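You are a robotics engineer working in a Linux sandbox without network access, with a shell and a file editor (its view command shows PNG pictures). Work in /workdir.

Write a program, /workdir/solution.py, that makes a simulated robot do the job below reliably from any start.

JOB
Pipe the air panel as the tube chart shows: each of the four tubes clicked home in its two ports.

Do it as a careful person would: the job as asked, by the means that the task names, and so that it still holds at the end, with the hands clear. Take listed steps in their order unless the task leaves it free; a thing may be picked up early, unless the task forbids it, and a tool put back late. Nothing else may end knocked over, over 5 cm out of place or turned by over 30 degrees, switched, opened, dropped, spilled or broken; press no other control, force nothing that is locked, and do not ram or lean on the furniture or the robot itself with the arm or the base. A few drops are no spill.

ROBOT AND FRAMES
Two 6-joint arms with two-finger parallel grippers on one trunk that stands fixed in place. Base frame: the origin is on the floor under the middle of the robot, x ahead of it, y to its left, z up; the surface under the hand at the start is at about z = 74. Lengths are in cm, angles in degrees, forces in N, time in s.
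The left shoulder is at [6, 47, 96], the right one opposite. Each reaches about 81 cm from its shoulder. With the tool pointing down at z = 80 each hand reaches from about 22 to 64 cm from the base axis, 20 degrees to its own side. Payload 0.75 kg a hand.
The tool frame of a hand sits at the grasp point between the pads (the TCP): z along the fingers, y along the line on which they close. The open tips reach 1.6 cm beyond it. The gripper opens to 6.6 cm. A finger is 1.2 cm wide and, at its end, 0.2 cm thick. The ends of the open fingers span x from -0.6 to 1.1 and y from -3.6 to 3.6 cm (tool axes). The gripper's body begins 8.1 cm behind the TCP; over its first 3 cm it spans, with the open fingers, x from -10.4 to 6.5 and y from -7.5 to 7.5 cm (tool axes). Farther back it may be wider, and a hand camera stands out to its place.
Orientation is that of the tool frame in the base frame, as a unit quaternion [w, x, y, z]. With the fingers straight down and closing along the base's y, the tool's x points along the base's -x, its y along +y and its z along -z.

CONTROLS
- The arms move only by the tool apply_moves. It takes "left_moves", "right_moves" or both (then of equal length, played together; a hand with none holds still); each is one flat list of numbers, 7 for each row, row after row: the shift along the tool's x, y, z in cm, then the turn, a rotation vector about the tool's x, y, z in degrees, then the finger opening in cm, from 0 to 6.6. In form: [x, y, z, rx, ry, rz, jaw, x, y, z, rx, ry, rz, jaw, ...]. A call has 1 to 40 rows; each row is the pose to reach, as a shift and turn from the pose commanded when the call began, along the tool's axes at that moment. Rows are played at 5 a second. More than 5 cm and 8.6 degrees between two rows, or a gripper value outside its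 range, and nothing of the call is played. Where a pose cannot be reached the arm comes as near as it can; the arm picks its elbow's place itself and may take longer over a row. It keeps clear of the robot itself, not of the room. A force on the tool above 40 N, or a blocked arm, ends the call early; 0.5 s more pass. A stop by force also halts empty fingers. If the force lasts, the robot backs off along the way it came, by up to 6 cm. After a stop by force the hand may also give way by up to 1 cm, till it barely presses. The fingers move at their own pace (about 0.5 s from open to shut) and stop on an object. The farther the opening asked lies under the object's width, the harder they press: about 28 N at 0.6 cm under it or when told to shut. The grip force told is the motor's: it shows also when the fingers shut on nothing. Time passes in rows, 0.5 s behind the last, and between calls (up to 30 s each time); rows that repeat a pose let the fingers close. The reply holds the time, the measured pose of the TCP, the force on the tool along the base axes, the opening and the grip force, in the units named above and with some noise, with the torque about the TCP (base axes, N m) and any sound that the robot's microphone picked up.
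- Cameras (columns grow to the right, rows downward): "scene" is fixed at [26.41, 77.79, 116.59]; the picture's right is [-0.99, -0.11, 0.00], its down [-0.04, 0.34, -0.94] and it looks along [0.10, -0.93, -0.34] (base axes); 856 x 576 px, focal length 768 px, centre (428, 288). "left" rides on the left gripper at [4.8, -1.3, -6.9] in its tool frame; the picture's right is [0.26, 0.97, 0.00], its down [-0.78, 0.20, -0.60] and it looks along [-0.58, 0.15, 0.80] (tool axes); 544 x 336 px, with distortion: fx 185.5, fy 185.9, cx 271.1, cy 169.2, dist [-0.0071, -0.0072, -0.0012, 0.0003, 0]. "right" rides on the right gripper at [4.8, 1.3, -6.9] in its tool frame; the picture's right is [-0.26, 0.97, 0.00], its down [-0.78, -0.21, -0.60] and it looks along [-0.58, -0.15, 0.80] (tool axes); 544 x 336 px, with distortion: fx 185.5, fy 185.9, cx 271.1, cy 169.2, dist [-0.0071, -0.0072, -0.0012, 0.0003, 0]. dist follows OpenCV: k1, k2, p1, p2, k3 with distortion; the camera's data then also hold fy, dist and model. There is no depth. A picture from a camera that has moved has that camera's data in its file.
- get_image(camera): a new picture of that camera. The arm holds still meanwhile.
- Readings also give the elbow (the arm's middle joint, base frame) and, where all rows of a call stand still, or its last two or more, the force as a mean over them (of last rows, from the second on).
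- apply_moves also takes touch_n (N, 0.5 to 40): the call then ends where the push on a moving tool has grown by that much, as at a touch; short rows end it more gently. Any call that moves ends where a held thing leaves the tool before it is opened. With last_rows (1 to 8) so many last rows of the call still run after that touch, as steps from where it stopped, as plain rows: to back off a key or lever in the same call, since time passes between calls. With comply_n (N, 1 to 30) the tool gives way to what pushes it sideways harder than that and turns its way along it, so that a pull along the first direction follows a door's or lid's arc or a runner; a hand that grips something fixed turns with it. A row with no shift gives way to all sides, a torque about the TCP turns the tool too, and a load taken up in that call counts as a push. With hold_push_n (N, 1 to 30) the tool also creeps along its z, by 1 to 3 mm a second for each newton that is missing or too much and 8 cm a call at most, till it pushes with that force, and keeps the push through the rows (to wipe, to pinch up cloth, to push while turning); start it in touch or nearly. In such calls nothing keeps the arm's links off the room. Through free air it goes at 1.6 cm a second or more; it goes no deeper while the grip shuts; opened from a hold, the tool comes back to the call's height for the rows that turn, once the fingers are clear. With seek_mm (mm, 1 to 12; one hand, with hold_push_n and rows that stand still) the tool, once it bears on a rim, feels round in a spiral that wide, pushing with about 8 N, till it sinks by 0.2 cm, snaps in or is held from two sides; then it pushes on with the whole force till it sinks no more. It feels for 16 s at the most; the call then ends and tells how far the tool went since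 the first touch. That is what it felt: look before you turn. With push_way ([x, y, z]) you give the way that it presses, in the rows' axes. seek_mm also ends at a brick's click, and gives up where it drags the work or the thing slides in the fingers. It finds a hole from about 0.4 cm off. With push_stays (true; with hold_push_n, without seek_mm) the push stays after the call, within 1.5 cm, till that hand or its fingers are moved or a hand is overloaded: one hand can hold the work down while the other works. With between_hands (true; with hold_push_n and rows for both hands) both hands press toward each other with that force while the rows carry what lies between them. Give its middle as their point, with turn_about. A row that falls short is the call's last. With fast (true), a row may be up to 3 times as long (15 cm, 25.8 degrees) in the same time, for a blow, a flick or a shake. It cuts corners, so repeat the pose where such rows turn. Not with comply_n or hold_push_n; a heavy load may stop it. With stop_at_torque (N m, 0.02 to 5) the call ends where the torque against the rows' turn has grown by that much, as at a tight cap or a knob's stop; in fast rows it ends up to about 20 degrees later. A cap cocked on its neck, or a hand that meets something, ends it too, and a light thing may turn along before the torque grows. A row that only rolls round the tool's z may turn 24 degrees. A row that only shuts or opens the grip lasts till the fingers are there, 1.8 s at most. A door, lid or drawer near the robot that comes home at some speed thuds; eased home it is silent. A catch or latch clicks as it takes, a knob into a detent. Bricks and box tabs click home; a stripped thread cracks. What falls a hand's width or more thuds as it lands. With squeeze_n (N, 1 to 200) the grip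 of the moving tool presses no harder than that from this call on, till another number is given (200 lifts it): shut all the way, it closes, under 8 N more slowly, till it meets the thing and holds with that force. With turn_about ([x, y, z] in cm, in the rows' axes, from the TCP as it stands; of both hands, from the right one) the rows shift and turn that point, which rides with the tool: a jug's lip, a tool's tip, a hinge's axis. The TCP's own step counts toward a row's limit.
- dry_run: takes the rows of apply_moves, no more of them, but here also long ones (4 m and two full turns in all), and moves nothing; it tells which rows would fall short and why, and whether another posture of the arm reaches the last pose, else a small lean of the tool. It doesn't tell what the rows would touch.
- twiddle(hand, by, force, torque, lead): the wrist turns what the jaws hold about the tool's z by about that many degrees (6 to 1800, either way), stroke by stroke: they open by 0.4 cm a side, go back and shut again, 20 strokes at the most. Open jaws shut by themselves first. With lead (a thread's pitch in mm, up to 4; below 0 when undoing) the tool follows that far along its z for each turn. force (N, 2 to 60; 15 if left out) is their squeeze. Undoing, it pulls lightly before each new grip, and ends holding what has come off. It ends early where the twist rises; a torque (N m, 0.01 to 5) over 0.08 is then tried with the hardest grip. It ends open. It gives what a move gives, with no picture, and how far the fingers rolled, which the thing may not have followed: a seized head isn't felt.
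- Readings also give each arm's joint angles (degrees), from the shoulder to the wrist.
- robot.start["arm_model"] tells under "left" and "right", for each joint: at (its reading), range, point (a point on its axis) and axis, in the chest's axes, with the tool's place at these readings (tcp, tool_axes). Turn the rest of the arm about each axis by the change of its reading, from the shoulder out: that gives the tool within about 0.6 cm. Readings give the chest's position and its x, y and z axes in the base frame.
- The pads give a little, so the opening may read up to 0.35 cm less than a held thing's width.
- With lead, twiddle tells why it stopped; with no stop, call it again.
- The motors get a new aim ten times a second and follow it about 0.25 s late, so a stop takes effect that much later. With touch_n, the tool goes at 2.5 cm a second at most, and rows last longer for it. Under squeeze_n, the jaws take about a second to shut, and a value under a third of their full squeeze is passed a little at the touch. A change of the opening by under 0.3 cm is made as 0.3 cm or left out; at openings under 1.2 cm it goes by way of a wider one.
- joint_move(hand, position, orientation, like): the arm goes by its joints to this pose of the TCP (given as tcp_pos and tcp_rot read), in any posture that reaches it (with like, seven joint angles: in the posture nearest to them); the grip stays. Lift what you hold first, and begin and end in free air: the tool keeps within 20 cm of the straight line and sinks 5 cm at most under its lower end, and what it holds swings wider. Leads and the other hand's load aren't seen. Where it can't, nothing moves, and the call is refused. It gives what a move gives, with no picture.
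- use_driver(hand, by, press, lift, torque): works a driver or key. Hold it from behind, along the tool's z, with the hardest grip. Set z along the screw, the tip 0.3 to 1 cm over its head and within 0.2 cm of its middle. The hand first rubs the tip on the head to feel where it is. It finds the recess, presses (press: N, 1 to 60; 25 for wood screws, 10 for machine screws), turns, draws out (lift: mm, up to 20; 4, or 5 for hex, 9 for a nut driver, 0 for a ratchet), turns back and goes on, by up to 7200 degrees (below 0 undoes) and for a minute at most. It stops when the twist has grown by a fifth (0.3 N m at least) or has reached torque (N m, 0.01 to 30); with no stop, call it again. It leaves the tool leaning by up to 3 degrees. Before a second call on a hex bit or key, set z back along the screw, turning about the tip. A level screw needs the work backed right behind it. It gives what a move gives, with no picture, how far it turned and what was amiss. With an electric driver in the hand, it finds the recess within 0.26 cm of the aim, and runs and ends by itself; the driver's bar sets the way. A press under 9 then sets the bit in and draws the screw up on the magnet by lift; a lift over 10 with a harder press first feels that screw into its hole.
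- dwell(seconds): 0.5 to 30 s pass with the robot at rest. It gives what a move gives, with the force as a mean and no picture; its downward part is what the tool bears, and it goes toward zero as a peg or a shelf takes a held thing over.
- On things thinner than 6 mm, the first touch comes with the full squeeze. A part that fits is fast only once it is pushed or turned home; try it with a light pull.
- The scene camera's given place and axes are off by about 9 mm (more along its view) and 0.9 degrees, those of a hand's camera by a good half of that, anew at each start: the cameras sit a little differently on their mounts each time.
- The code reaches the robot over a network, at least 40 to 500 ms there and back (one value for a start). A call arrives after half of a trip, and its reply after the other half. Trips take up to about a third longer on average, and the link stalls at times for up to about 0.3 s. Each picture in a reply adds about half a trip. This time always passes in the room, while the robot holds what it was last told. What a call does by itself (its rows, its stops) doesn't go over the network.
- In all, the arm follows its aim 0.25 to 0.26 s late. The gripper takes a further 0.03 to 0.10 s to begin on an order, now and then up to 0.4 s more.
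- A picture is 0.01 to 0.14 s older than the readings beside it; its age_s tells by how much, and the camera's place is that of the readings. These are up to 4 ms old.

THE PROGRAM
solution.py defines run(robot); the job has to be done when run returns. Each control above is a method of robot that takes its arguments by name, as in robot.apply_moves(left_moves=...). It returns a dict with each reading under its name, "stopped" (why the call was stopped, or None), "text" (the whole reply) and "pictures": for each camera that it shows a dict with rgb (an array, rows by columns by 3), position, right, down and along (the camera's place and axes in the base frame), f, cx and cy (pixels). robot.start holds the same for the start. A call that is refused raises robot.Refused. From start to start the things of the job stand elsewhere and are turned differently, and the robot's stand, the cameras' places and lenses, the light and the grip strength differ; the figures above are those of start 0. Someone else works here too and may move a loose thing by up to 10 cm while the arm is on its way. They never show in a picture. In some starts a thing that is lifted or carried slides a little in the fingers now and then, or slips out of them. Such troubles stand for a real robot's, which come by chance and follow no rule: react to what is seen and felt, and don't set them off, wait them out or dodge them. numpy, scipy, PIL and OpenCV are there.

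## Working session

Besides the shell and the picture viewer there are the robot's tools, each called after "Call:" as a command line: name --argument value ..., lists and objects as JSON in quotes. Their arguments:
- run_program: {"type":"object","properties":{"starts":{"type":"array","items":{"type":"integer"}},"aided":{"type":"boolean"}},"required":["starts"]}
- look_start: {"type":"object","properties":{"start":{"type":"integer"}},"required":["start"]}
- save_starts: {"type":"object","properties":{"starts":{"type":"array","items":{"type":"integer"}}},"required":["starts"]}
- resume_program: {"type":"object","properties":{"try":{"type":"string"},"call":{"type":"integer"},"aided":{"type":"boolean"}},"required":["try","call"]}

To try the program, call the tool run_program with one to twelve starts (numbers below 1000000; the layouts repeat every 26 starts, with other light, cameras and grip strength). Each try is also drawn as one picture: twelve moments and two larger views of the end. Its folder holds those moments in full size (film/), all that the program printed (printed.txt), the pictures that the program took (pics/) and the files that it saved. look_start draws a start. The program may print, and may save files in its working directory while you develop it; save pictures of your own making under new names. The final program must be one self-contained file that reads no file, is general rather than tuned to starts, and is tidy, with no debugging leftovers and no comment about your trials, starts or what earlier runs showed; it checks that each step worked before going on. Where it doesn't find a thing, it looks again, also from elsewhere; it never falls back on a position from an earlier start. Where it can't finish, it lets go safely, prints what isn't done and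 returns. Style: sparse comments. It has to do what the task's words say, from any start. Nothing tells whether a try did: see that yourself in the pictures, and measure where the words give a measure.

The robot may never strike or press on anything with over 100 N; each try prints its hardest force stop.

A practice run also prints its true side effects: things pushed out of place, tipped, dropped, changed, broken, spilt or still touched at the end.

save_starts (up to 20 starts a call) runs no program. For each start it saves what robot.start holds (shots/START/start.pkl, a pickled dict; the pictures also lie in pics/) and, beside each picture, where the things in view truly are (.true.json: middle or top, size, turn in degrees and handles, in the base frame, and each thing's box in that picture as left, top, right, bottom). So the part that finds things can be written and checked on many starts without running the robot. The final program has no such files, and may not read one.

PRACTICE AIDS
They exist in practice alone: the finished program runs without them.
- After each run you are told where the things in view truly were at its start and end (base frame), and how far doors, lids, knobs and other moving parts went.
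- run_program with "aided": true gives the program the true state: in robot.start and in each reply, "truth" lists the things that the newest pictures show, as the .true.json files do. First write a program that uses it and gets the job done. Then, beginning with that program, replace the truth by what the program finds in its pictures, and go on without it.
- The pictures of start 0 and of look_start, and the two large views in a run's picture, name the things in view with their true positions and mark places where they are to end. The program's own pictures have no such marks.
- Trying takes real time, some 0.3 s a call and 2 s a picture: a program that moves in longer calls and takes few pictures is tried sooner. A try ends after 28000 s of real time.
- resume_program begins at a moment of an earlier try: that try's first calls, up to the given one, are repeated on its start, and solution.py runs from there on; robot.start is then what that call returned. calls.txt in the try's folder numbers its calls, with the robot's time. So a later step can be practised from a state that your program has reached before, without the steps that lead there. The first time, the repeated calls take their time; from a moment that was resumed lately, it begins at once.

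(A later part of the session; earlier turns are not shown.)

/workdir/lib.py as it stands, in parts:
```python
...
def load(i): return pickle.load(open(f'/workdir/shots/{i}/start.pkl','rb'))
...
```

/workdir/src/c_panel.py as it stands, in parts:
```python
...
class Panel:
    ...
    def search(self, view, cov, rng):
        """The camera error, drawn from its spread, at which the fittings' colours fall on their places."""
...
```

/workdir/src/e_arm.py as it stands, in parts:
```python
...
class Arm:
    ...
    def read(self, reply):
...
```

Call:
run_program --starts '[0,1,14,2,6,8]' --aided true

```text
start 0: the program ran to its end; ended at 1268 s after 576 calls; force stops 0; side effects: none; picture: runs/015_start0/film.png
truly, at the start (base frame, cm): blue air tube middle [34.1, -13.1, 74.4]; blue tube plug middle [33.2, 3.2, 74.7], turned 11.0 degrees; blue tube plug middle [35.0, -29.5, 74.7], turned 11.0 degrees; yellow air tube middle [29.2, 4.8, 74.6]; yellow tube plug middle [33.4, 20.6, 74.7], turned -7.0 degrees; yellow tube plug middle [24.8, -11.0, 74.8], turned 78.0 degrees; red air tube middle [38.2, -6.0, 74.4]; red tube plug middle [38.3, 10.4, 74.7], turned 5.0 degrees; red tube plug middle [38.1, -22.4, 74.7], turned 3.0 degrees; green air tube middle [26.5, -5.5, 74.4]; green tube plug middle [27.1, 10.9, 74.7], turned 57.0 degrees; green tube plug middle [25.3, -21.9, 74.7], turned 6.0 degrees; magnet ring middle [28.5, -44.5, 74.4], turned -90.0 degrees; stepped seal middle [38.5, -44.5, 74.5], turned -90.0 degrees; cylinder barrel middle [50.0, -44.5, 78.8], turned -90.0 degrees; service box middle [40.5, 47.5, 75.8], turned -90.0 degrees
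truly, at the end (base frame, cm): blue air tube middle [52.1, 9.1, 88.1]; blue tube plug middle [55.7, 16.0, 80.2], turned 174.0 degrees; blue tube plug middle [47.3, 2.0, 80.2], turned 23.0 degrees; yellow air tube middle [47.4, 11.2, 88.8]; yellow tube plug middle [47.3, 16.0, 80.2], turned -154.0 degrees; yellow tube plug middle [47.3, 6.5, 80.2], turned -27.0 degrees; red air tube middle [49.6, -4.6, 86.0]; red tube plug middle [47.3, -2.5, 80.2], turned -159.0 degrees; red tube plug middle [55.7, -3.0, 80.2], turned -67.0 degrees; green air tube middle [26.5, -5.5, 74.4]; green tube plug middle [27.1, 10.9, 74.7], turned 1.0 degrees; green tube plug middle [25.3, -21.9, 74.7], turned -2.0 degrees; magnet ring middle [28.5, -44.5, 74.4], turned -90.0 degrees; stepped seal middle [38.5, -44.5, 74.5], turned -90.0 degrees; cylinder barrel middle [50.0, -44.5, 78.8], turned -90.0 degrees; service box middle [40.5, 47.5, 75.8], turned -90.0 degrees
not clicked: ['B', 'PULL']
troubles: ['the plug has slid in the fingers', 'the stem did not go in', 'recover there is no place to lay the plu']

start 1: the program ran to its end; ended at 1309 s after 660 calls; force stops 0; side effects: none; picture: runs/015_start1/film.png
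truly, at the start (base frame, cm): blue air tube middle [33.6, 8.8, 74.4]; blue tube plug middle [33.6, 25.2, 74.7], turned 6.0 degrees; blue tube plug middle [33.6, -7.6, 74.7], turned 4.0 degrees; yellow air tube middle [35.0, -1.2, 74.7]; yellow tube plug middle [31.6, 14.9, 74.8], turned 98.0 degrees; yellow tube plug middle [37.6, -17.3, 74.7], turned 152.0 degrees; red air tube middle [40.1, 15.6, 74.4]; red tube plug middle [40.8, 32.0, 74.7], turned 3.0 degrees; red tube plug middle [39.4, -0.8, 74.7], turned 1.0 degrees; green air tube middle [29.5, 1.8, 74.4]; green tube plug middle [28.2, 18.1, 74.7], turned 56.0 degrees; green tube plug middle [30.2, -14.6, 74.7], turned 14.0 degrees; stepped seal middle [38.5, -34.5, 74.5], turned -90.0 degrees; magnet ring middle [28.5, -34.5, 74.4], turned -90.0 degrees; cylinder barrel middle [50.0, -34.5, 78.8], turned -90.0 degrees; tube chart middle [73.1, 9.8, 87.3], turned -94.0 degrees
truly, at the end (base frame, cm): blue air tube middle [52.0, 19.1, 88.2]; blue tube plug middle [55.7, 26.0, 80.2], turned 62.0 degrees; blue tube plug middle [47.3, 12.0, 80.2], turned 85.0 degrees; yellow air tube middle [47.4, 20.4, 88.7]; yellow tube plug middle [47.3, 16.5, 80.2], turned -15.0 degrees; yellow tube plug middle [47.3, 26.0, 80.2], turned -138.0 degrees; red air tube middle [51.7, 7.4, 88.8]; red tube plug middle [47.3, 7.5, 80.2], turned -163.0 degrees; red tube plug middle [55.7, 7.0, 80.2], turned 103.0 degrees; green air tube middle [51.8, -1.5, 88.6]; green tube plug middle [47.3, 3.0, 80.2], turned -157.0 degrees; green tube plug middle [55.7, -6.0, 80.2], turned -9.0 degrees; magnet ring middle [28.5, -34.5, 74.4], turned -90.0 degrees; stepped seal middle [38.5, -34.5, 74.5], turned -90.0 degrees; cylinder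 barrel middle [50.0, -34.5, 78.8], turned -90.0 degrees
not clicked: []
troubles: ['the plug has slid in the fingers', 'the plug left the fingers']

start 14: the program ran to its end; ended at 1245 s after 637 calls; force stops 0; side effects: none; picture: runs/015_start14/film.png
truly, at the start (base frame, cm): blue air tube middle [33.2, -2.2, 74.4]; blue tube plug middle [30.4, 14.0, 74.7], turned 17.0 degrees; blue tube plug middle [35.8, -18.3, 74.7], turned 17.0 degrees; yellow air tube middle [23.3, -20.5, 74.4]; yellow tube plug middle [23.1, -4.1, 74.7], turned -15.0 degrees; yellow tube plug middle [23.2, -37.0, 74.8], turned -179.0 degrees; red air tube middle [37.5, -3.7, 74.4]; red tube plug middle [35.5, 12.6, 74.7], turned 13.0 degrees; red tube plug middle [39.5, -19.9, 74.7], turned 11.0 degrees; green air tube middle [27.6, -15.1, 74.4]; green tube plug middle [27.4, 1.3, 74.8], turned 175.0 degrees; green tube plug middle [30.1, -31.2, 74.8], turned 17.0 degrees; cylinder barrel middle [50.0, -54.5, 78.8], turned -90.0 degrees; service box middle [40.5, 37.5, 75.8], turned -90.0 degrees; stepped seal middle [38.5, -54.5, 74.5], turned -90.0 degrees; magnet ring middle [28.5, -54.5, 74.4], turned -90.0 degrees
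truly, at the end (base frame, cm): blue air tube middle [49.7, -1.1, 82.5]; blue tube plug middle [42.1, 3.5, 74.9], turned -180.0 degrees; blue tube plug middle [47.3, -8.0, 80.2], turned -46.0 degrees; yellow air tube middle [46.9, 1.5, 88.7]; yellow tube plug middle [47.3, 6.0, 80.2], turned -115.0 degrees; yellow tube plug middle [47.3, -3.5, 80.2], turned -32.0 degrees; red air tube middle [51.6, -12.7, 88.8]; red tube plug middle [47.3, -12.5, 80.2], turned 149.0 degrees; red tube plug middle [55.7, -13.0, 80.2], turned 136.0 degrees; green air tube middle [51.8, -21.5, 88.5]; green tube plug middle [55.7, -26.0, 80.2], turned -22.0 degrees; green tube plug middle [47.3, -17.0, 80.2], turned -24.0 degrees; service box middle [40.5, 37.5, 75.8], turned -90.0 degrees; magnet ring middle [28.5, -54.5, 74.4], turned -90.0 degrees; stepped seal middle [38.5, -54.5, 74.5], turned -90.0 degrees; cylinder barrel middle [50.0, -54.5, 78.8], turned -90.0 degrees
not clicked: ['AIR']
troubles: ['the plug does not stand in the port', 'stopped in row 24 (right hand): the held']

start 2: the program ran to its end; ended at 916 s after 570 calls; force stops 0; side effects: none; picture: runs/015_start2/film.png
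truly, at the start (base frame, cm): blue air tube middle [35.4, -17.8, 74.7]; blue tube plug middle [35.2, -1.4, 74.8], turned 87.0 degrees; blue tube plug middle [36.6, -34.1, 74.7], turned 3.0 degrees; yellow air tube middle [33.0, -0.8, 74.4]; yellow tube plug middle [33.8, 15.6, 74.7], turned 3.0 degrees; yellow tube plug middle [31.5, -17.1, 74.7], turned 0.0 degrees; red air tube middle [35.9, -8.2, 74.4]; red tube plug middle [40.0, 7.7, 74.8], turned 168.0 degrees; red tube plug middle [31.3, -23.9, 74.8], turned -15.0 degrees; green air tube middle [52.9, 3.9, 77.0]; green tube plug middle [40.2, -4.9, 75.3], turned -63.0 degrees; green tube plug middle [66.2, 13.0, 74.8], turned 128.0 degrees; cylinder barrel middle [50.0, -49.5, 78.8], turned -90.0 degrees; stepped seal middle [38.5, -49.5, 74.5], turned -90.0 degrees; magnet ring middle [28.5, -49.5, 74.4], turned -90.0 degrees; tube chart middle [74.0, -13.2, 87.3], turned -89.0 degrees
truly, at the end (base frame, cm): blue air tube middle [51.0, -10.7, 84.1]; blue tube plug middle [47.3, -3.0, 80.2], turned 142.0 degrees; blue tube plug middle [60.2, -13.1, 75.3], turned 107.0 degrees; yellow air tube middle [47.3, 6.1, 88.7]; yellow tube plug middle [47.3, 11.0, 80.2], turned -144.0 degrees; yellow tube plug middle [47.3, 1.5, 80.2], turned -44.0 degrees; red air tube middle [52.6, -7.5, 88.6]; red tube plug middle [47.3, -7.5, 80.2], turned -99.0 degrees; red tube plug middle [55.7, -8.0, 80.2], turned 18.0 degrees; green air tube middle [47.9, -3.2, 85.4]; green tube plug middle [47.3, -12.0, 80.2], turned 68.0 degrees; green tube plug middle [52.5, 3.4, 76.1], turned 92.0 degrees; service box middle [40.5, 42.5, 75.8], turned -90.0 degrees; magnet ring middle [28.5, -49.5, 74.4], turned -90.0 degrees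; stepped seal middle [38.5, -49.5, 74.5], turned -90.0 degrees; cylinder barrel middle [50.0, -49.5, 78.8], turned -90.0 degrees
not clicked: ['AIR', 'PULL']
troubles: []

start 6: the program ran to its end; ended at 1134 s after 639 calls; force stops 0; side effects: none; picture: runs/015_start6/film.png
truly, at the start (base frame, cm): blue air tube middle [36.7, 0.7, 74.4]; blue tube plug middle [36.7, 17.1, 74.7], turned -2.0 degrees; blue tube plug middle [35.5, -15.7, 74.7], turned -7.0 degrees; yellow air tube middle [31.9, 16.7, 74.4]; yellow tube plug middle [30.7, 33.1, 74.7], turned 6.0 degrees; yellow tube plug middle [32.5, 0.3, 74.7], turned 7.0 degrees; red air tube middle [45.7, -0.2, 74.4]; red tube plug middle [45.7, 16.2, 74.7], turned 6.0 degrees; red tube plug middle [45.5, -16.6, 74.7], turned 3.0 degrees; green air tube middle [38.3, 15.9, 74.6]; green tube plug middle [41.1, 32.1, 74.8], turned -7.0 degrees; green tube plug middle [34.7, -0.1, 74.7], turned 165.0 degrees; magnet ring middle [33.5, -34.5, 74.4], turned -90.0 degrees; stepped seal middle [43.5, -34.5, 74.5], turned -90.0 degrees; cylinder barrel middle [55.0, -34.5, 78.8], turned -90.0 degrees
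truly, at the end (base frame, cm): blue air tube middle [56.9, 17.4, 87.8]; blue tube plug middle [52.3, 12.0, 80.2], turned 105.0 degrees; blue tube plug middle [60.7, 26.0, 80.2], turned 9.0 degrees; yellow air tube middle [53.0, 21.1, 88.7]; yellow tube plug middle [52.3, 26.0, 80.2], turned 120.0 degrees; yellow tube plug middle [52.3, 16.5, 80.2], turned 22.0 degrees; red air tube middle [56.8, 7.1, 88.8]; red tube plug middle [60.7, 7.0, 80.2], turned 75.0 degrees; red tube plug middle [52.3, 7.5, 80.2], turned 23.0 degrees; green air tube middle [56.1, -1.8, 88.5]; green tube plug middle [52.3, 3.0, 80.2], turned -24.0 degrees; green tube plug middle [60.7, -6.0, 80.2], turned -89.0 degrees; magnet ring middle [33.5, -34.5, 74.4], turned -90.0 degrees; cylinder barrel middle [55.0, -34.5, 78.8], turned -90.0 degrees
not clicked: []
troubles: []

start 8: the program ran to its end; ended at 1208 s after 782 calls; force stops 0; side effects: none; picture: runs/015_start8/film.png
truly, at the start (base frame, cm): blue air tube middle [34.8, 16.6, 74.4]; blue tube plug middle [34.0, 33.0, 74.7], turned 16.0 degrees; blue tube plug middle [35.4, 0.3, 74.7], turned 16.0 degrees; yellow air tube middle [27.0, 17.6, 74.4]; yellow tube plug middle [28.7, 34.0, 74.7], turned 1.0 degrees; yellow tube plug middle [24.8, 1.4, 74.7], turned -10.0 degrees; red air tube middle [40.0, 9.2, 76.2]; red tube plug middle [36.0, 21.7, 74.7], turned -7.0 degrees; red tube plug middle [51.7, 8.8, 76.8], turned -84.0 degrees; green air tube middle [38.7, 1.0, 74.9]; green tube plug middle [28.0, 8.7, 74.9], turned -95.0 degrees; green tube plug middle [38.2, -13.2, 74.8], turned -20.0 degrees; service box middle [40.5, 57.5, 75.8], turned -90.0 degrees; magnet ring middle [28.5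, -34.5, 74.4], turned -90.0 degrees; stepped seal middle [38.5, -34.5, 74.5], turned -90.0 degrees; cylinder barrel middle [50.0, -34.5, 78.8], turned -90.0 degrees
truly, at the end (base frame, cm): blue air tube middle [54.8, 19.2, 86.3]; blue tube plug middle [47.3, 12.0, 80.2], turned -151.0 degrees; blue tube plug middle [55.7, 26.0, 80.2], turned -93.0 degrees; yellow air tube middle [46.9, 21.2, 88.7]; yellow tube plug middle [47.3, 26.0, 80.2], turned -138.0 degrees; yellow tube plug middle [47.3, 16.5, 80.2], turned -32.0 degrees; red air tube middle [52.6, 1.7, 81.3]; red tube plug middle [55.7, 7.0, 80.2], turned -156.0 degrees; green air tube middle [48.6, 9.1, 85.6]; green tube plug middle [55.0, 15.1, 76.1], turned -87.0 degrees; green tube plug middle [47.3, 3.0, 80.2], turned -136.0 degrees; magnet ring middle [28.5, -34.5, 74.4], turned -90.0 degrees; stepped seal middle [38.5, -34.5, 74.5], turned -90.0 degrees; cylinder barrel middle [50.0, -34.5, 78.8], turned -90.0 degrees
not clicked: ['A', 'PULL']
troubles: ['the plug is not where it was', 'the plug is not where it was', 'the plug is not where it was', 'the plug is not where it was', 'the plug is not where it was', 'the plug is not where it was']
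```

```bash
cd /workdir; for s in 0 1 14 2 6 8; do echo "#### $s"; grep -E '====|!!!!|snap|insert|restate|pop' runs/015_start$s/notes.txt | cut -c1-170; done
```

```text
#### 0
  1 p0   0s ==== pipe right red [38.15 9.07 74.76] 52 [0.00 0.00 -1.00] A 1.87
 13 p3  30s insert A 20 0.41
 68 p16 166s     ['heard: snap']
 82 p20 186s ==== pipe right red [40.55 -23.83 75.57] 52 [0.35 0.37 -0.86] PUSH 1.66
 94 p23 212s insert PUSH 70 1.06
 98 p25 220s !!!! trouble the plug has slid in the fingers
115 p29 250s ==== pipe right red [29.24 -13.83 75.09] 52 [0.19 0.29 -0.94] PUSH 1.94
127 p32 276s insert PUSH 70 1.32
152 p39 336s     ['heard: snap']
165 p43 355s ==== pipe right blue [34.64 -29.12 74.76] 52 [0.00 0.00 -1.00] P 1.58
177 p46 388s insert P 20 0.76
215 p55 480s     ['heard: snap']
228 p59 497s ==== pipe left blue [33.27 9.38 75.20] 60 [0.26 0.17 -0.95] AIR 3.82
240 p62 524s insert AIR -5 2.91
286 p73 634s     ['heard: snap']
299 p77 653s ==== pipe left yellow [32.93 19.29 74.76] 52 [0.00 0.00 -1.00] PEDAL 1.30
311 p80 686s insert PEDAL 25 0.34
338 p87 753s     ['heard: snap']
351 p91 771s ==== pipe right yellow [37.10 -1.22 75.60] 76 [0.44 0.16 -0.88] X 3.53
363 p94 796s insert X 20 1.98
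512 p138 1134s !!!! trouble the stem did not go in
512 p138 1134s !!!! trouble recover there is no place to lay the plug
523 p141 1150s ==== pipe left yellow [38.50 0.67 75.54] 68 [0.36 -0.01 -0.93] X 5.80
536 p144 1178s insert X 20 1.89
564 p151 1247s     ['heard: snap']
#### 1
  1 p0   0s ==== pipe left red [40.56 30.72 74.76] 52 [0.26 0.01 -0.97] A 3.61
 13 p3  27s insert A 35 0.74
 51 p12 109s     ['heard: snap']
 64 p16 125s ==== pipe right red [42.41 -4.07 75.04] 60 [0.42 0.09 -0.90] PUSH 4.36
 76 p19 148s insert PUSH 70 2.79
200 p52 409s     ['heard: snap']
213 p56 427s ==== pipe left green [28.03 17.14 74.76] 52 [0.00 0.00 -1.00] B 2.61
225 p59 455s insert B 25 1.70
255 p66 523s     ['heard: snap']
268 p70 539s ==== pipe right green [36.21 -13.66 75.67] 52 [0.51 0.18 -0.84] PULL 2.37
280 p73 561s insert PULL 70 1.00
317 p82 644s     ['heard: snap']
330 p86 662s ==== pipe left blue [33.22 -7.15 74.76] 52 [0.00 0.00 -1.00] P 2.88
342 p89 690s insert P 25 1.76
349 p93 704s !!!! trouble the plug has slid in the fingers
366 p97 735s ==== pipe left blue [36.49 27.16 74.76] 65 [0.00 0.00 -1.00] None 5.79
379 p100 762s !!!! trouble the plug left the fingers
390 p103 774s ==== pipe left blue [30.38 21.16 74.76] 60 [0.00 0.00 -1.00] P 2.92
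402 p106 799s insert P 30 1.61
433 p113 868s     ['heard: snap']
446 p117 885s ==== pipe left blue [41.52 29.58 75.57] 52 [0.46 -0.11 -0.88] AIR 3.63
458 p120 907s insert AIR -55 3.24
535 p139 1070s     ['heard: snap']
548 p143 1088s ==== pipe left yellow [38.99 -15.82 74.76] 52 [0.26 0.03 -0.97] PEDAL 4.21
561 p146 1116s insert PEDAL 45 0.50
587 p153 1171s     ['heard: snap']
600 p157 1188s ==== pipe left yellow [39.99 34.53 75.27] 60 [0.55 -0.20 -0.81] X 4.62
612 p160 1211s insert X 30 2.75
648 p169 1290s     ['heard: snap']
#### 14
  3 p0   0s ==== pipe left red [34.51 11.96 74.95] 52 [-0.00 -0.22 -0.97] A 2.39
 15 p3  27s insert A -30 1.64
 41 p10  86s     ['heard: snap']
 54 p14 103s ==== pipe right red [40.50 -27.64 75.05] 52 [0.33 0.25 -0.91] PUSH 4.30
 66 p17 126s insert PUSH 70 3.56
214 p58 429s !!!! trouble the plug does not stand in the port
225 p61 444s ==== pipe right red [52.17 -29.02 76.46] 52 [0.59 0.42 -0.69] PUSH 3.87
237 p64 467s insert PUSH 70 3.53
263 p71 525s     ['heard: snap']
276 p75 544s ==== pipe right blue [35.52 -17.33 74.76] 52 [0.00 0.00 -1.00] P 1.76
289 p78 576s insert P -30 0.69
291 p78 584s !!!! trouble stopped in row 24 (right hand): the held thing left the tool; the commanded pose is now the measured one
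297 p78 594s restate [] [-0.16 0.05 -0.29]
303 p81 597s ==== pipe right green [29.86 -30.26 74.76] 52 [0.00 0.00 -1.00] B 2.25
316 p84 630s insert B -25 1.53
340 p89 686s     ['heard: snap']
353 p93 702s ==== pipe right green [38.41 0.34 75.92] 52 [0.62 -0.18 -0.76] PULL 4.03
365 p96 725s insert PULL 60 3.26
392 p101 790s     ['heard: snap']
405 p105 809s ==== pipe left blue [33.33 11.08 74.76] 78 [0.00 0.00 -1.00] None 6.90
440 p112 854s ==== pipe right yellow [23.25 -36.03 74.76] 76 [-0.26 0.01 -0.97] X 9.92
452 p115 884s insert X -15 2.34
492 p126 972s     ['heard: snap']
505 p130 990s ==== pipe left yellow [28.41 3.12 75.01] 60 [0.23 0.11 -0.97] PEDAL 1.51
518 p133 1014s insert PEDAL -25 0.59
546 p140 1078s     ['heard: snap']
559 p144 1094s ==== pipe right blue [44.79 -13.89 78.72] 105 [0.22 -0.13 -0.97] None 11.17
586 p151 1142s ==== pipe right blue [29.28 -5.48 74.76] 68 [0.00 0.00 -1.00] P 3.70
598 p154 1165s insert P -25 1.72
625 p161 1226s     ['heard: snap']
#### 2
  1 p0   0s ==== pipe right red [39.25 6.53 74.76] 52 [0.00 0.00 -1.00] A 1.95
 14 p3  29s insert A 80 1.10
 51 p12 104s     ['heard: snap']
 65 p16 121s ==== pipe right red [39.50 -20.74 74.76] 68 [0.00 0.00 -1.00] PUSH 2.78
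 77 p19 140s insert PUSH 60 0.98
181 p48 332s     ['heard: snap']
194 p52 349s ==== pipe left yellow [32.94 14.24 74.76] 52 [0.00 0.00 -1.00] PEDAL 4.64
206 p55 375s insert PEDAL 35 0.58
234 p62 433s     ['heard: snap']
247 p66 447s ==== pipe right yellow [40.74 -7.87 75.76] 68 [0.48 0.26 -0.83] X 1.94
260 p69 469s insert X 30 0.52
287 p76 522s     ['heard: snap']
300 p80 538s ==== pipe right blue [34.28 -9.92 74.76] 68 [0.00 0.00 -1.00] P 5.96
312 p83 560s insert P 30 0.93
337 p90 608s     ['heard: snap']
366 p100 642s ==== pipe right green [40.41 -4.86 75.72] 78 [0.59 0.00 -0.80] None 26.84
409 p113 698s ==== pipe right green [27.88 -9.02 74.76] 65 [0.00 0.00 -1.00] None 25.72
452 p126 751s ==== pipe right green [27.87 -15.52 74.76] 60 [0.00 0.00 -1.00] B 27.97
464 p129 772s insert B 65 0.85
502 p138 848s     ['heard: snap']
#### 6
  1 p0   0s ==== pipe right red [45.59 -16.26 74.76] 68 [0.00 0.00 -1.00] A 5.42
 13 p3  22s insert A 25 3.56
 41 p10  78s     ['heard: snap']
 63 p17 101s ==== pipe left red [45.50 22.46 75.13] 60 [0.27 0.00 -0.96] PUSH 2.76
 75 p20 120s insert PUSH -70 1.39
125 p35 213s     ['heard: snap']
138 p39 229s ==== pipe left blue [36.63 15.97 74.76] 52 [0.00 0.00 -1.00] P 2.98
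150 p42 254s insert P -75 1.00
193 p53 338s     ['heard: snap']
206 p57 355s ==== pipe left blue [42.83 -5.19 75.77] 68 [0.55 -0.21 -0.80] AIR 2.59
218 p60 375s insert AIR -40 0.53
279 p75 493s     ['heard: snap']
292 p79 510s ==== pipe left yellow [30.49 31.78 74.76] 52 [0.00 0.00 -1.00] PEDAL 1.32
305 p82 537s insert PEDAL -60 0.77
334 p89 596s     ['heard: snap']
347 p93 614s ==== pipe left yellow [42.00 10.24 74.76] 76 [0.00 0.00 -1.00] X 7.63
359 p96 635s insert X -20 2.03
401 p107 718s     ['heard: snap']
414 p111 733s ==== pipe left green [43.09 30.86 74.76] 68 [0.00 0.00 -1.00] B 3.13
426 p114 755s insert B -25 1.16
453 p121 809s     ['heard: snap']
466 p125 825s ==== pipe right green [41.93 -7.35 75.00] 60 [0.36 0.09 -0.93] PULL 4.64
478 p128 843s insert PULL 65 3.60
627 p167 1118s     ['heard: snap']
#### 8
  1 p0   0s ==== pipe left red [35.29 21.48 74.76] 52 [0.00 0.00 -1.00] PUSH 8.22
 13 p3  26s insert PUSH 20 2.76
 44 p10  94s     ['heard: snap']
 74 p20 132s ==== pipe left blue [33.45 33.06 74.76] 52 [0.00 0.00 -1.00] P 36.46
 86 p23 158s insert P 35 0.59
113 p30 214s     ['heard: snap']
126 p34 230s ==== pipe left blue [35.61 -0.47 75.10] 76 [0.16 0.02 -0.99] AIR 5.86
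138 p37 250s insert AIR -60 3.63
172 p44 324s     ['heard: snap']
201 p54 365s ==== pipe left yellow [28.05 33.98 74.76] 52 [0.00 0.00 -1.00] PEDAL 36.12
213 p57 395s insert PEDAL 40 0.44
245 p66 460s     ['heard: snap']
258 p70 475s ==== pipe left yellow [41.42 8.65 75.91] 76 [0.66 0.11 -0.75] X 4.44
271 p73 497s insert X 25 2.76
296 p80 547s     ['heard: snap']
319 p87 575s ==== pipe left red [47.45 50.76 81.00] 52 [0.06 0.50 -0.87] A 3.00
325 p88 592s !!!! trouble the plug is not where it was
358 p97 636s ==== pipe left green [53.35 30.69 76.46] 65 [0.29 -0.77 -0.57] None 44.44
401 p107 698s ==== pipe left red [47.37 50.75 81.01] 60 [0.13 0.75 -0.64] A 6.33
407 p108 715s !!!! trouble the plug is not where it was
424 p111 737s ==== pipe left red [56.73 43.28 74.76] 105 [0.00 0.00 -1.00] None 14.40
429 p112 751s !!!! trouble the plug is not where it was
458 p118 777s ==== pipe left red [47.42 50.75 81.04] 68 [0.06 0.25 -0.97] A 9.68
463 p119 792s !!!! trouble the plug is not where it was
492 p125 818s ==== pipe left red [47.41 50.84 81.00] 52 [0.07 0.50 -0.87] A 12.42
498 p126 836s !!!! trouble the plug is not where it was
541 p135 879s ==== pipe right green [27.51 -0.15 74.76] 78 [0.00 0.00 -1.00] None 41.56
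584 p148 937s ==== pipe right green [29.32 -5.64 74.76] 68 [0.00 0.00 -1.00] B 42.93
596 p151 960s insert B 30 0.75
647 p164 1062s     ['heard: snap']
695 p183 1115s ==== pipe left red [56.81 43.22 74.76] 105 [0.00 0.00 -1.00] None 19.87
700 p184 1128s !!!! trouble the plug is not where it was
```

View /workdir/runs/015_start1/film.png

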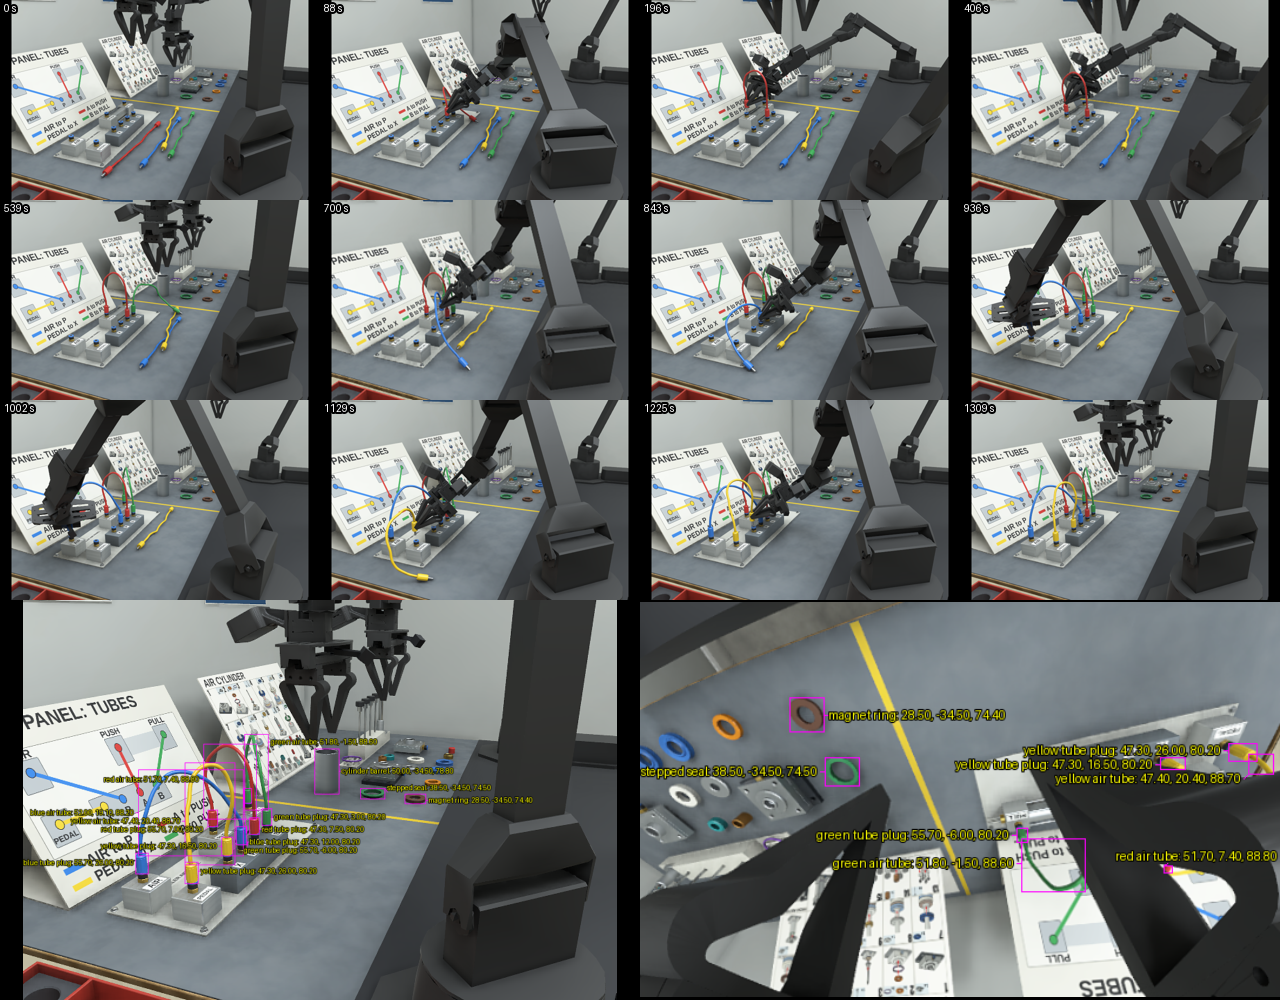

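```bash
cd /workdir && awk '$1>=64 && $1<=200' runs/015_start1/notes.txt | grep -vE 'look|path' | cut -c1-130 | head -150
```

```text
 64 p16 125s ==== pipe right red [42.41 -4.07 75.04] 60 [0.42 0.09 -0.90] PUSH 4.36
 69 p17 134s   plug [42.28 -4.05 75.11] [-0.88 0.30 -0.37] 0.94 off [-2.11 -0.11 3.11] [-2.44 1.00 4.97]
 71 p18 138s   plug [42.29 -4.04 75.06] [-0.88 0.30 -0.36] 0.93 off [-0.11 -0.20 0.04] [-0.61 0.66 0.35]
 72 p18 141s   down [-0.16 0.07 0.53]
 73 p18 144s   down [0.00 0.05 0.02] [-3.20 -1.10 4.20]
 74 p18 145s   grip 1.36
 76 p19 148s   held [0.24 -0.02 1.02] 59.97 0.80 1.36
 76 p19 148s       est-truth rad/tan/z [-0.02 -0.09 -0.05] tilt 68.65 72
 76 p19 148s insert PUSH 70 2.79
 80 p21 157s   held [0.34 -0.00 0.93] 63.56 0.59 1.36
 80 p21 157s   both [0.27 -0.06 1.03] 69.75 0.44 [33, 23]
 80 p21 157s       est-truth rad/tan/z [0.03 -0.04 -0.01] tilt 9.95 3
 80 p21 157s   tip [0.10 -0.85 2.50] tilt 9.95 along -0.03 bite 0.72
 83 p23 164s   held [0.34 -0.01 0.92] 70.15 0.60 1.36
 83 p23 164s   both [0.42 -0.00 1.00] 64.17 0.41 [29, 24]
 83 p23 164s       est-truth rad/tan/z [0.01 0.01 -0.02] tilt 6.03 7
 83 p23 164s   tip [0.36 0.27 1.17] tilt 6.03 along 0.06 bite 0.83
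 86 p25 169s   held [0.31 0.01 0.95] 62.59 0.61 1.36
 86 p25 169s   both [0.18 -0.01 1.06] 64.85 0.48 [35, 25]
 86 p25 169s       est-truth rad/tan/z [0.09 -0.04 0.02] tilt 1.28 1
 86 p25 169s   tip [-0.12 -0.01 0.80] tilt 1.28 along -0.13 bite 0.67
 87 p25 172s     at [0.08 0.04 0.65]
 88 p25 175s     at [-0.06 -0.04 0.08]
 89 p25 177s    peck [0.03 0.08 0.01] [-2.80 -4.00 3.30]
 90 p25 180s     more [0.03 0.05 -0.04] [-4.10 -4.20 8.00]
 93 p27 183s   held [0.29 0.02 0.97] 61.64 0.62 1.36
 93 p27 183s   both [0.23 -0.00 1.07] 60.47 0.58 [51, 22]
 93 p27 183s       est-truth rad/tan/z [0.13 -0.04 0.01] tilt 4.04 1
 93 p27 183s   tip [0.29 0.25 0.69] tilt 4.04 along -0.10 bite 0.69
 94 p27 186s     at [0.04 -0.01 0.43]
 95 p27 189s    peck [0.00 0.03 0.03] [-1.70 -2.50 2.20]
 96 p27 192s     more [0.02 0.03 0.01] [0.00 1.60 6.40]
 99 p29 195s   held [0.31 0.00 0.95] 62.28 0.55 1.36
 99 p29 195s   both [0.24 -0.02 1.05] 61.50 0.57 [52, 19]
 99 p29 195s       est-truth rad/tan/z [0.13 -0.01 -0.02] tilt 2.66 1
 99 p29 195s   tip [-0.09 -0.06 0.57] tilt 2.66 along -0.09 bite 0.70
100 p29 198s     at [0.01 0.04 0.55]
101 p29 201s     at [0.08 -0.05 0.35]
102 p29 203s     at [-0.03 0.10 0.49]
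103 p29 205s     at [-0.08 0.08 0.14]
104 p29 208s    peck [0.09 0.03 -0.01] [0.50 -0.70 0.90]
105 p29 211s     more [0.08 0.11 -0.09] [4.40 2.20 6.30]
108 p31 213s   held [0.29 0.01 0.97] 60.86 0.57 1.36
108 p31 213s   both [0.24 -0.01 1.05] 62.47 0.51 [44, 20]
108 p31 213s       est-truth rad/tan/z [0.04 0.02 0.00] tilt 2.31 1
108 p31 213s   tip [-0.15 -0.06 0.38] tilt 2.31 along -0.09 bite 0.70
109 p31 218s    peck [0.04 0.05 -0.01] [-2.30 -2.00 2.30]
110 p31 220s     more [0.06 0.02 -0.04] [2.80 3.50 7.00]
113 p33 223s   held [0.28 0.01 0.98] 60.59 0.55 1.36
113 p33 223s   both [0.23 -0.04 1.09] 60.72 0.50 [41, 22]
113 p33 223s       est-truth rad/tan/z [0.07 -0.04 0.02] tilt 2.36 1
113 p33 223s   tip [-0.18 -0.15 0.40] tilt 2.36 along -0.09 bite 0.69
114 p33 226s     at [0.10 0.10 0.60]
115 p33 229s     at [-0.13 -0.11 0.06]
116 p33 231s     at [0.08 0.15 0.70]
117 p33 233s     at [0.01 -0.02 0.43]
118 p33 236s    peck [0.13 0.09 0.01] [0.50 0.50 1.40]
119 p33 239s     more [0.11 0.10 -0.01] [2.90 3.20 7.10]
122 p35 242s   held [0.29 0.00 0.97] 61.59 0.57 1.36
122 p35 242s   both [0.25 -0.02 1.04] 62.20 0.56 [49, 21]
122 p35 242s       est-truth rad/tan/z [0.06 -0.00 0.04] tilt 1.87 1
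122 p35 242s   tip [-0.13 -0.25 0.22] tilt 1.87 along -0.09 bite 0.70
123 p35 245s     at [0.13 -0.10 0.67]
124 p35 247s     at [0.10 0.16 0.47]
125 p35 250s     at [-0.07 0.10 0.28]
126 p35 252s     at [0.05 0.01 0.33]
127 p35 255s    peck [0.12 -0.03 0.03] [-5.50 -6.40 7.00]
128 p35 258s     more [0.03 -0.12 -0.09] [-1.90 -3.50 10.10]
131 p37 260s   held [0.30 -0.01 0.96] 62.30 0.46 1.36
131 p37 260s   both [0.21 -0.06 1.13] 60.53 0.44 [35, 21]
131 p37 260s       est-truth rad/tan/z [0.05 -0.07 0.05] tilt 2.52 1
131 p37 260s   tip [0.14 0.04 0.33] tilt 2.52 along -0.09 bite 0.67
132 p37 264s     at [-0.16 0.00 0.40]
133 p37 266s     at [0.12 -0.07 0.50]
134 p37 268s     at [0.19 -0.04 0.48]
135 p37 271s     at [-0.22 -0.06 0.19]
136 p37 273s     at [-0.03 0.15 0.36]
137 p37 276s    peck [-0.06 0.05 0.04] [-1.90 -1.80 5.50]
138 p37 279s     more [-0.04 0.06 0.05] [1.90 1.60 8.00]
141 p39 281s   held [0.31 -0.01 0.96] 61.92 0.56 1.36
141 p39 281s   both [0.20 0.02 1.06] 63.95 0.37 [25, 21]
141 p39 281s       est-truth rad/tan/z [0.07 0.04 0.04] tilt 1.06 1
141 p39 281s   tip [-0.39 -0.05 0.32] tilt 1.06 along -0.10 bite 0.68
142 p39 285s     at [0.06 0.05 0.46]
143 p39 287s     at [0.07 0.07 0.48]
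144 p39 289s     at [0.00 -0.01 0.34]
145 p39 292s    peck [0.07 0.12 -0.03] [-3.70 -3.00 4.70]
146 p39 295s     more [0.12 0.13 -0.09] [4.80 4.50 7.40]
149 p41 298s   held [0.28 0.01 0.98] 60.38 0.58 1.36
149 p41 298s   both [0.21 0.04 1.08] 64.22 0.35 [21, 22]
149 p41 298s       est-truth rad/tan/z [0.01 -0.03 -0.02] tilt 0.83 1
149 p41 298s   tip [-0.25 -0.14 0.36] tilt 0.83 along -0.09 bite 0.67
150 p41 301s     at [-0.01 0.01 0.41]
151 p41 304s    peck [0.08 0.05 0.04] [-2.10 -0.80 2.90]
152 p41 307s     more [0.02 0.11 -0.03] [1.50 3.20 6.60]
155 p43 309s   held [0.31 0.01 0.94] 62.29 0.52 1.36
155 p43 309s   both [0.24 -0.01 1.05] 63.16 0.49 [39, 22]
155 p43 309s       est-truth rad/tan/z [0.04 -0.04 0.01] tilt 1.15 1
155 p43 309s   tip [-0.12 -0.23 0.39] tilt 1.15 along -0.09 bite 0.69
156 p43 313s     at [0.12 0.00 0.56]
157 p43 315s     at [0.04 -0.01 0.23]
158 p43 318s    peck [0.13 -0.04 0.00] [-2.90 -2.30 3.10]
159 p43 321s     more [0.14 -0.00 -0.02] [1.80 3.20 7.20]
162 p45 323s   held [0.31 0.01 0.95] 62.18 0.52 1.36
162 p45 323s   both [0.18 0.05 1.13] 58.27 0.40 [27, 23]
162 p45 323s       est-truth rad/tan/z [0.12 0.09 0.06] tilt 4.92 1
162 p45 323s   tip [-0.05 0.15 0.55] tilt 4.92 along -0.11 bite 0.61
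163 p45 327s     at [-0.00 0.15 0.72]
164 p45 329s     at [0.03 0.08 0.47]
165 p45 332s     at [-0.01 -0.03 0.21]
166 p45 334s    peck [0.05 -0.02 0.06] [0.40 0.70 4.20]
167 p45 337s     more [-0.01 -0.06 0.07] [0.50 0.00 8.20]
170 p47 340s   held [0.29 0.02 0.96] 61.12 0.48 1.36
170 p47 340s   both [0.18 0.07 1.08] 63.22 0.27 [14, 20]
170 p47 340s       est-truth rad/tan/z [0.05 0.06 0.01] tilt 1.50 1
170 p47 340s   tip [-0.01 -0.50 0.29] tilt 1.50 along -0.13 bite 0.65
171 p47 344s     at [-0.05 -0.02 0.74]
172 p47 346s     at [0.02 0.04 0.39]
173 p47 348s    peck [0.03 0.04 0.10] [-2.90 -3.50 4.70]
174 p47 351s     more [0.04 0.06 0.10] [-3.80 -3.10 8.60]
177 p49 354s   held [0.30 0.02 0.95] 61.08 0.63 1.36
177 p49 354s   both [0.24 0.00 1.08] 61.00 0.59 [53, 22]
177 p49 354s       est-truth rad/tan/z [0.07 0.01 0.00] tilt 2.64 2
177 p49 354s   tip [0.19 0.36 0.49] tilt 2.64 along -0.11 bite 0.66
178 p49 358s     at [0.08 0.04 0.53]
179 p49 360s     at [-0.05 -0.08 0.24]
180 p49 362s     at [0.02 0.01 0.30]
181 p49 365s    peck [0.12 0.07 -0.02] [-4.10 -4.50 4.40]
182 p49 368s     more [0.23 -0.02 -0.32] [0.20 -0.50 7.10]
183 p49 371s     in [0.26 -0.01 -0.70] [-3.80 -2.60 2.80]
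184 p49 374s     in [0.32 0.10 -0.71] [-5.40 -8.40 6.60]
185 p49 376s     in [0.33 0.10 -0.76] [-3.40 -6.30 8.70]
186 p49 379s     in [0.32 0.10 -0.78] [-2.60 -4.20 9.50]
187 p49 382s     in [0.32 0.10 -0.81] [-2.70 -2.40 10.90]
189 p51 382s   held [0.07 0.04 1.42] 62.37 0.36 1.36
189 p51 382s   both [0.20 -0.03 1.07] 70.22 0.34 [18, 24]
189 p51 382s       est-truth rad/tan/z [0.05 -0.07 0.06] tilt 7.69 2
189 p51 382s   in [0.09 -0.29 -0.84] 7.69
193 p52 390s   stands [-0.05 -0.11 0.63] [0.01 0.02 -1.00] 0.75
193 p52 390s   heel [-0.09 -0.18 -0.46]
194 p52 393s   heel [0.18 -0.05 -0.08]
195 p52 395s   heel [-0.02 -0.07 -0.00]
198 p52 403s   press 10 [-0.17 -0.17 0.30] [-0.30 0.20 5.40] 0.56
199 p52 406s   press 17 [0.06 0.11 0.09] [-3.20 -2.30 16.70] 0.56
200 p52 409s     ['heard: snap']
200 p52 409s   press 22 [-0.17 -0.23 -0.35] [4.60 4.60 14.10] 0.56
```

```bash
cd /workdir && cat > pk.py <<'EOF'
# pk.py RUN... : for each peck, true and estimated place of the plug relative to the port
import pickle,sys,re,numpy as np,glob
PORTS = {'X': (0, 6.75), 'P': (0, 2.25), 'A': (0, -2.25), 'B': (0, -6.75),'PEDAL': (0, 16.26), 'AIR': (8.41, 16.26), 'PUSH': (8.41, -2.76), 'PULL': (8.41, -15.76)}
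def vec(s): return np.array([float(x) for x in re.search(r'\[([^\]]*)\]',s).group(1).split()])
def pecks(run):
    L=pickle.load(open(run+'/log.pkl','rb')); N=open(run+'/notes.txt').read().split('\n')
    out=[]
    for i,l in enumerate(N):
        w=l.split()
        if len(w)<4 or not w[0].isdigit(): continue
        if w[3]=='panel': o=vec(l); o=np.array([47.3+5*round((o[0]-47.3)/5),5*round((o[1]+.2)/5)-.2])
        if w[3]=='====' and w[4]=='pipe': colour=w[6]; side=w[5]
        if w[3]=='insert': port,az=w[4],(float(w[5]) if w[5]!='None' else 0)
        if w[3]=='peck':
            c=int(w[0]); T=[t for t in L[c][2].get('truth') or [] if t['name']==colour+' tube plug']
            m=o+PORTS[port]
            if not T: continue
            t=min(T,key=lambda t:np.linalg.norm(np.array(t['centre'][:2])-m))
            zs=[]
            for k in N[i:i+8]:
                u=k.split()
                if u[3] in('peck','more','in'): zs.append(vec(k)[2])
                else: break
            out.append(dict(run=run,call=c,port=port,side=side,az=az,off=np.array(t['centre'][:2])-m,z=t['centre'][2],tilt=t.get('tilt'),ok=min(zs)<-0.5,zs=zs,land=vec(l),t=t))
    return out
if __name__=='__main__':
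    A=[p for r in sys.argv[1:] for p in pecks(r)]
    for p in A:
        h=np.array([np.cos(np.radians(p['az'])),np.sin(np.radians(p['az']))])
        print(p['run'][-7:],p['call'],p['port'],p['side'][0],p['az'],'true rad/tan %.2f %.2f'%(p['off']@h,p['off']@[-h[1],h[0]]),'z',p['z'],'tilt',p['tilt'],'OK' if p['ok'] else '',np.round(p['zs'][:3],2))
EOF
python3 pk.py runs/015_start0 runs/015_start1 | head -90; python3 -c "
import pickle
L=pickle.load(open('runs/015_start1/log.pkl','rb'))
print([t for t in L[89][2]['truth'] if 'red' in t['name']])"
```

```text
_start0 22 A r 20.0 true rad/tan -0.11 -0.01 z 81.4 tilt 2  [-0.15 -0.16]
_start0 28 A r 20.0 true rad/tan 0.02 0.05 z 81.4 tilt 2  [-0.16]
_start0 37 A r 20.0 true rad/tan -0.11 -0.01 z 81.5 tilt 2  [-0.08 -0.12]
_start0 47 A r 20.0 true rad/tan -0.02 -0.05 z 81.5 tilt 2 OK [-0.14 -0.32 -0.75]
_start0 136 PUSH r 70.0 true rad/tan 0.05 0.03 z 81.4 tilt 2 OK [-0.24 -0.45 -0.51]
_start0 189 P r 20.0 true rad/tan 0.08 -0.08 z 81.4 tilt 2  [-0.19]
_start0 197 P r 20.0 true rad/tan -0.05 -0.14 z 81.5 tilt 2 OK [-0.14 -0.24 -0.4 ]
_start0 253 AIR l -5.0 true rad/tan -0.00 -0.06 z 81.5 tilt 1  [-0.12 -0.15]
_start0 260 AIR l -5.0 true rad/tan 0.21 -0.24 z 81.6 tilt 1  [0.02 0.01]
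_start0 269 AIR l -5.0 true rad/tan 0.09 -0.05 z 81.5 tilt 1 OK [-0.12 -0.33 -0.8 ]
_start0 321 PEDAL l 25.0 true rad/tan -0.03 -0.05 z 81.5 tilt 0 OK [-0.13 -0.39 -0.75]
_start0 373 X r 20.0 true rad/tan 0.08 -0.08 z 81.4 tilt 3  [-0.18]
_start0 378 X r 20.0 true rad/tan 0.08 -0.08 z 81.4 tilt 3  [-0.23 -0.38 -0.39]
_start0 390 X r 20.0 true rad/tan -0.08 0.08 z 81.6 tilt 6  [-0.02 -0.01]
_start0 397 X r 20.0 true rad/tan -0.11 -0.01 z 81.6 tilt 6  [0.01 0.02]
_start0 403 X r 20.0 true rad/tan -0.14 0.21 z 81.6 tilt 6  [0.02 0.01]
_start0 414 X r 20.0 true rad/tan -0.02 -0.05 z 81.5 tilt 2  [-0.16]
_start0 419 X r 20.0 true rad/tan -0.01 0.27 z 81.6 tilt 2  [0.04 0.04]
_start0 428 X r 20.0 true rad/tan 0.17 -0.12 z 81.6 tilt 2  [ 0.02 -0.11]
_start0 435 X r 20.0 true rad/tan -0.49 0.12 z 81.6 tilt 1  [0.08 0.1 ]
_start0 442 X r 20.0 true rad/tan -0.24 -0.07 z 81.6 tilt 1  [0.03 0.03]
_start0 449 X r 20.0 true rad/tan 0.21 0.29 z 81.6 tilt 2  [0.02 0.02]
_start0 458 X r 20.0 true rad/tan -0.17 0.12 z 81.6 tilt 1  [0.01 0.01]
_start0 465 X r 20.0 true rad/tan 0.37 0.13 z 81.6 tilt 2  [0.02 0.03]
_start0 474 X r 20.0 true rad/tan -0.43 -0.00 z 81.6 tilt 7  [0.01 0.02]
_start0 481 X r 20.0 true rad/tan -0.23 0.24 z 81.6 tilt 7  [0.03 0.03]
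_start0 489 X r 20.0 true rad/tan 0.39 -0.09 z 81.6 tilt 7  [-0.02 -0.05]
_start0 497 X r 20.0 true rad/tan 0.15 0.11 z 81.6 tilt 7  [0.06 0.05]
_start0 503 X r 20.0 true rad/tan -0.18 -0.20 z 81.6 tilt 8  [0.05 0.05]
_start0 510 X r 20.0 true rad/tan -0.32 0.28 z 81.6 tilt 8  [0.04 0.05]
_start0 546 X l 20.0 true rad/tan -0.02 -0.05 z 81.5 tilt 3 OK [-0.13 -0.36 -0.48]
_start1 26 A l 35.0 true rad/tan -0.03 -0.04 z 81.4 tilt 1  [-0.16]
_start1 34 A l 35.0 true rad/tan -0.09 -0.12 z 81.6 tilt 1 OK [-0.05 -0.39 -0.73]
_start1 89 PUSH r 70.0 true rad/tan 0.05 0.03 z 81.5 tilt 1  [ 0.01 -0.04]
_start1 95 PUSH r 70.0 true rad/tan -0.20 0.15 z 81.6 tilt 1  [0.03 0.01]
_start1 104 PUSH r 70.0 true rad/tan -0.13 -0.04 z 81.5 tilt 1  [-0.01 -0.09]
_start1 109 PUSH r 70.0 true rad/tan -0.11 0.18 z 81.5 tilt 1  [-0.01 -0.04]
_start1 118 PUSH r 70.0 true rad/tan -0.23 -0.07 z 81.6 tilt 1  [ 0.01 -0.01]
_start1 127 PUSH r 70.0 true rad/tan 0.09 -0.06 z 81.6 tilt 2  [ 0.03 -0.09]
_start1 137 PUSH r 70.0 true rad/tan 0.08 0.25 z 81.6 tilt 1  [0.04 0.05]
_start1 145 PUSH r 70.0 true rad/tan -0.11 0.18 z 81.5 tilt 1  [-0.03 -0.09]
_start1 151 PUSH r 70.0 true rad/tan -0.26 0.02 z 81.6 tilt 1  [ 0.04 -0.03]
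_start1 158 PUSH r 70.0 true rad/tan -0.20 0.15 z 81.6 tilt 1  [ 0.   -0.02]
_start1 166 PUSH r 70.0 true rad/tan -0.38 -0.24 z 81.6 tilt 2  [0.06 0.07]
_start1 173 PUSH r 70.0 true rad/tan 0.15 0.06 z 81.6 tilt 2  [0.1 0.1]
_start1 181 PUSH r 70.0 true rad/tan -0.11 0.18 z 81.5 tilt 2 OK [-0.02 -0.32 -0.7 ]
_start1 239 B l 25.0 true rad/tan -0.02 -0.05 z 81.3 tilt 1 OK [-0.26 -0.34 -0.43]
_start1 293 PULL r 70.0 true rad/tan -0.04 -0.00 z 81.5 tilt 1  [-0.14 -0.18]
_start1 300 PULL r 70.0 true rad/tan -0.04 -0.00 z 81.5 tilt 2 OK [-0.13 -0.22 -0.69]
_start1 415 P l 30.0 true rad/tan -0.03 -0.04 z 81.5 tilt 2 OK [-0.14 -0.22 -0.49]
_start1 469 AIR l -55.0 true rad/tan 0.26 -0.08 z 81.5 tilt 2  [-0.02 -0.08]
_start1 475 AIR l -55.0 true rad/tan -0.01 -0.12 z 81.5 tilt 3  [-0.06 -0.12]
_start1 484 AIR l -55.0 true rad/tan 0.18 -0.02 z 81.4 tilt 3  [-0.17]
_start1 492 AIR l -55.0 true rad/tan -0.10 -0.07 z 81.6 tilt 3  [-0.01 -0.03]
_start1 501 AIR l -55.0 true rad/tan -0.20 0.13 z 81.6 tilt 3  [0.02 0.01]
_start1 511 AIR l -55.0 true rad/tan 0.54 -0.03 z 81.6 tilt 2  [0.04 0.03]
_start1 518 AIR l -55.0 true rad/tan 0.04 -0.04 z 81.4 tilt 3 OK [-0.14 -0.29 -0.44]
_start1 571 PEDAL l 45.0 true rad/tan -0.04 -0.04 z 81.3 tilt 1 OK [-0.27 -0.4  -0.51]
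_start1 624 X l 30.0 true rad/tan -0.06 0.09 z 81.6 tilt 3  [0.02 0.  ]
_start1 631 X l 30.0 true rad/tan 0.06 -0.09 z 81.5 tilt 2 OK [-0.09 -0.32 -0.43]
[{'name': 'red air tube', 'centre': [51.2, 7.7, 89.4], 'corners': [[47.3, 7.5, 82.7], [56.1, 7.3, 88.2], [56.2, 7.4, 89.0], [46.8, 8.3, 89.1]], 'top_z': 94.7}, {'name': 'red tube plug', 'centre': [47.3, 7.5, 80.2], 'size': [1.5, 1.5, 4.0], 'yaw': -164.0, 'tilt': 0, 'foot_top_z': [78.2, 82.2]}, {'name': 'red tube plug', 'centre': [55.7, 7.1, 81.5], 'size': [1.5, 1.5, 4.0], 'yaw': 102.0, 'tilt': 1, 'foot_top_z': [79.5, 83.5]}]
```

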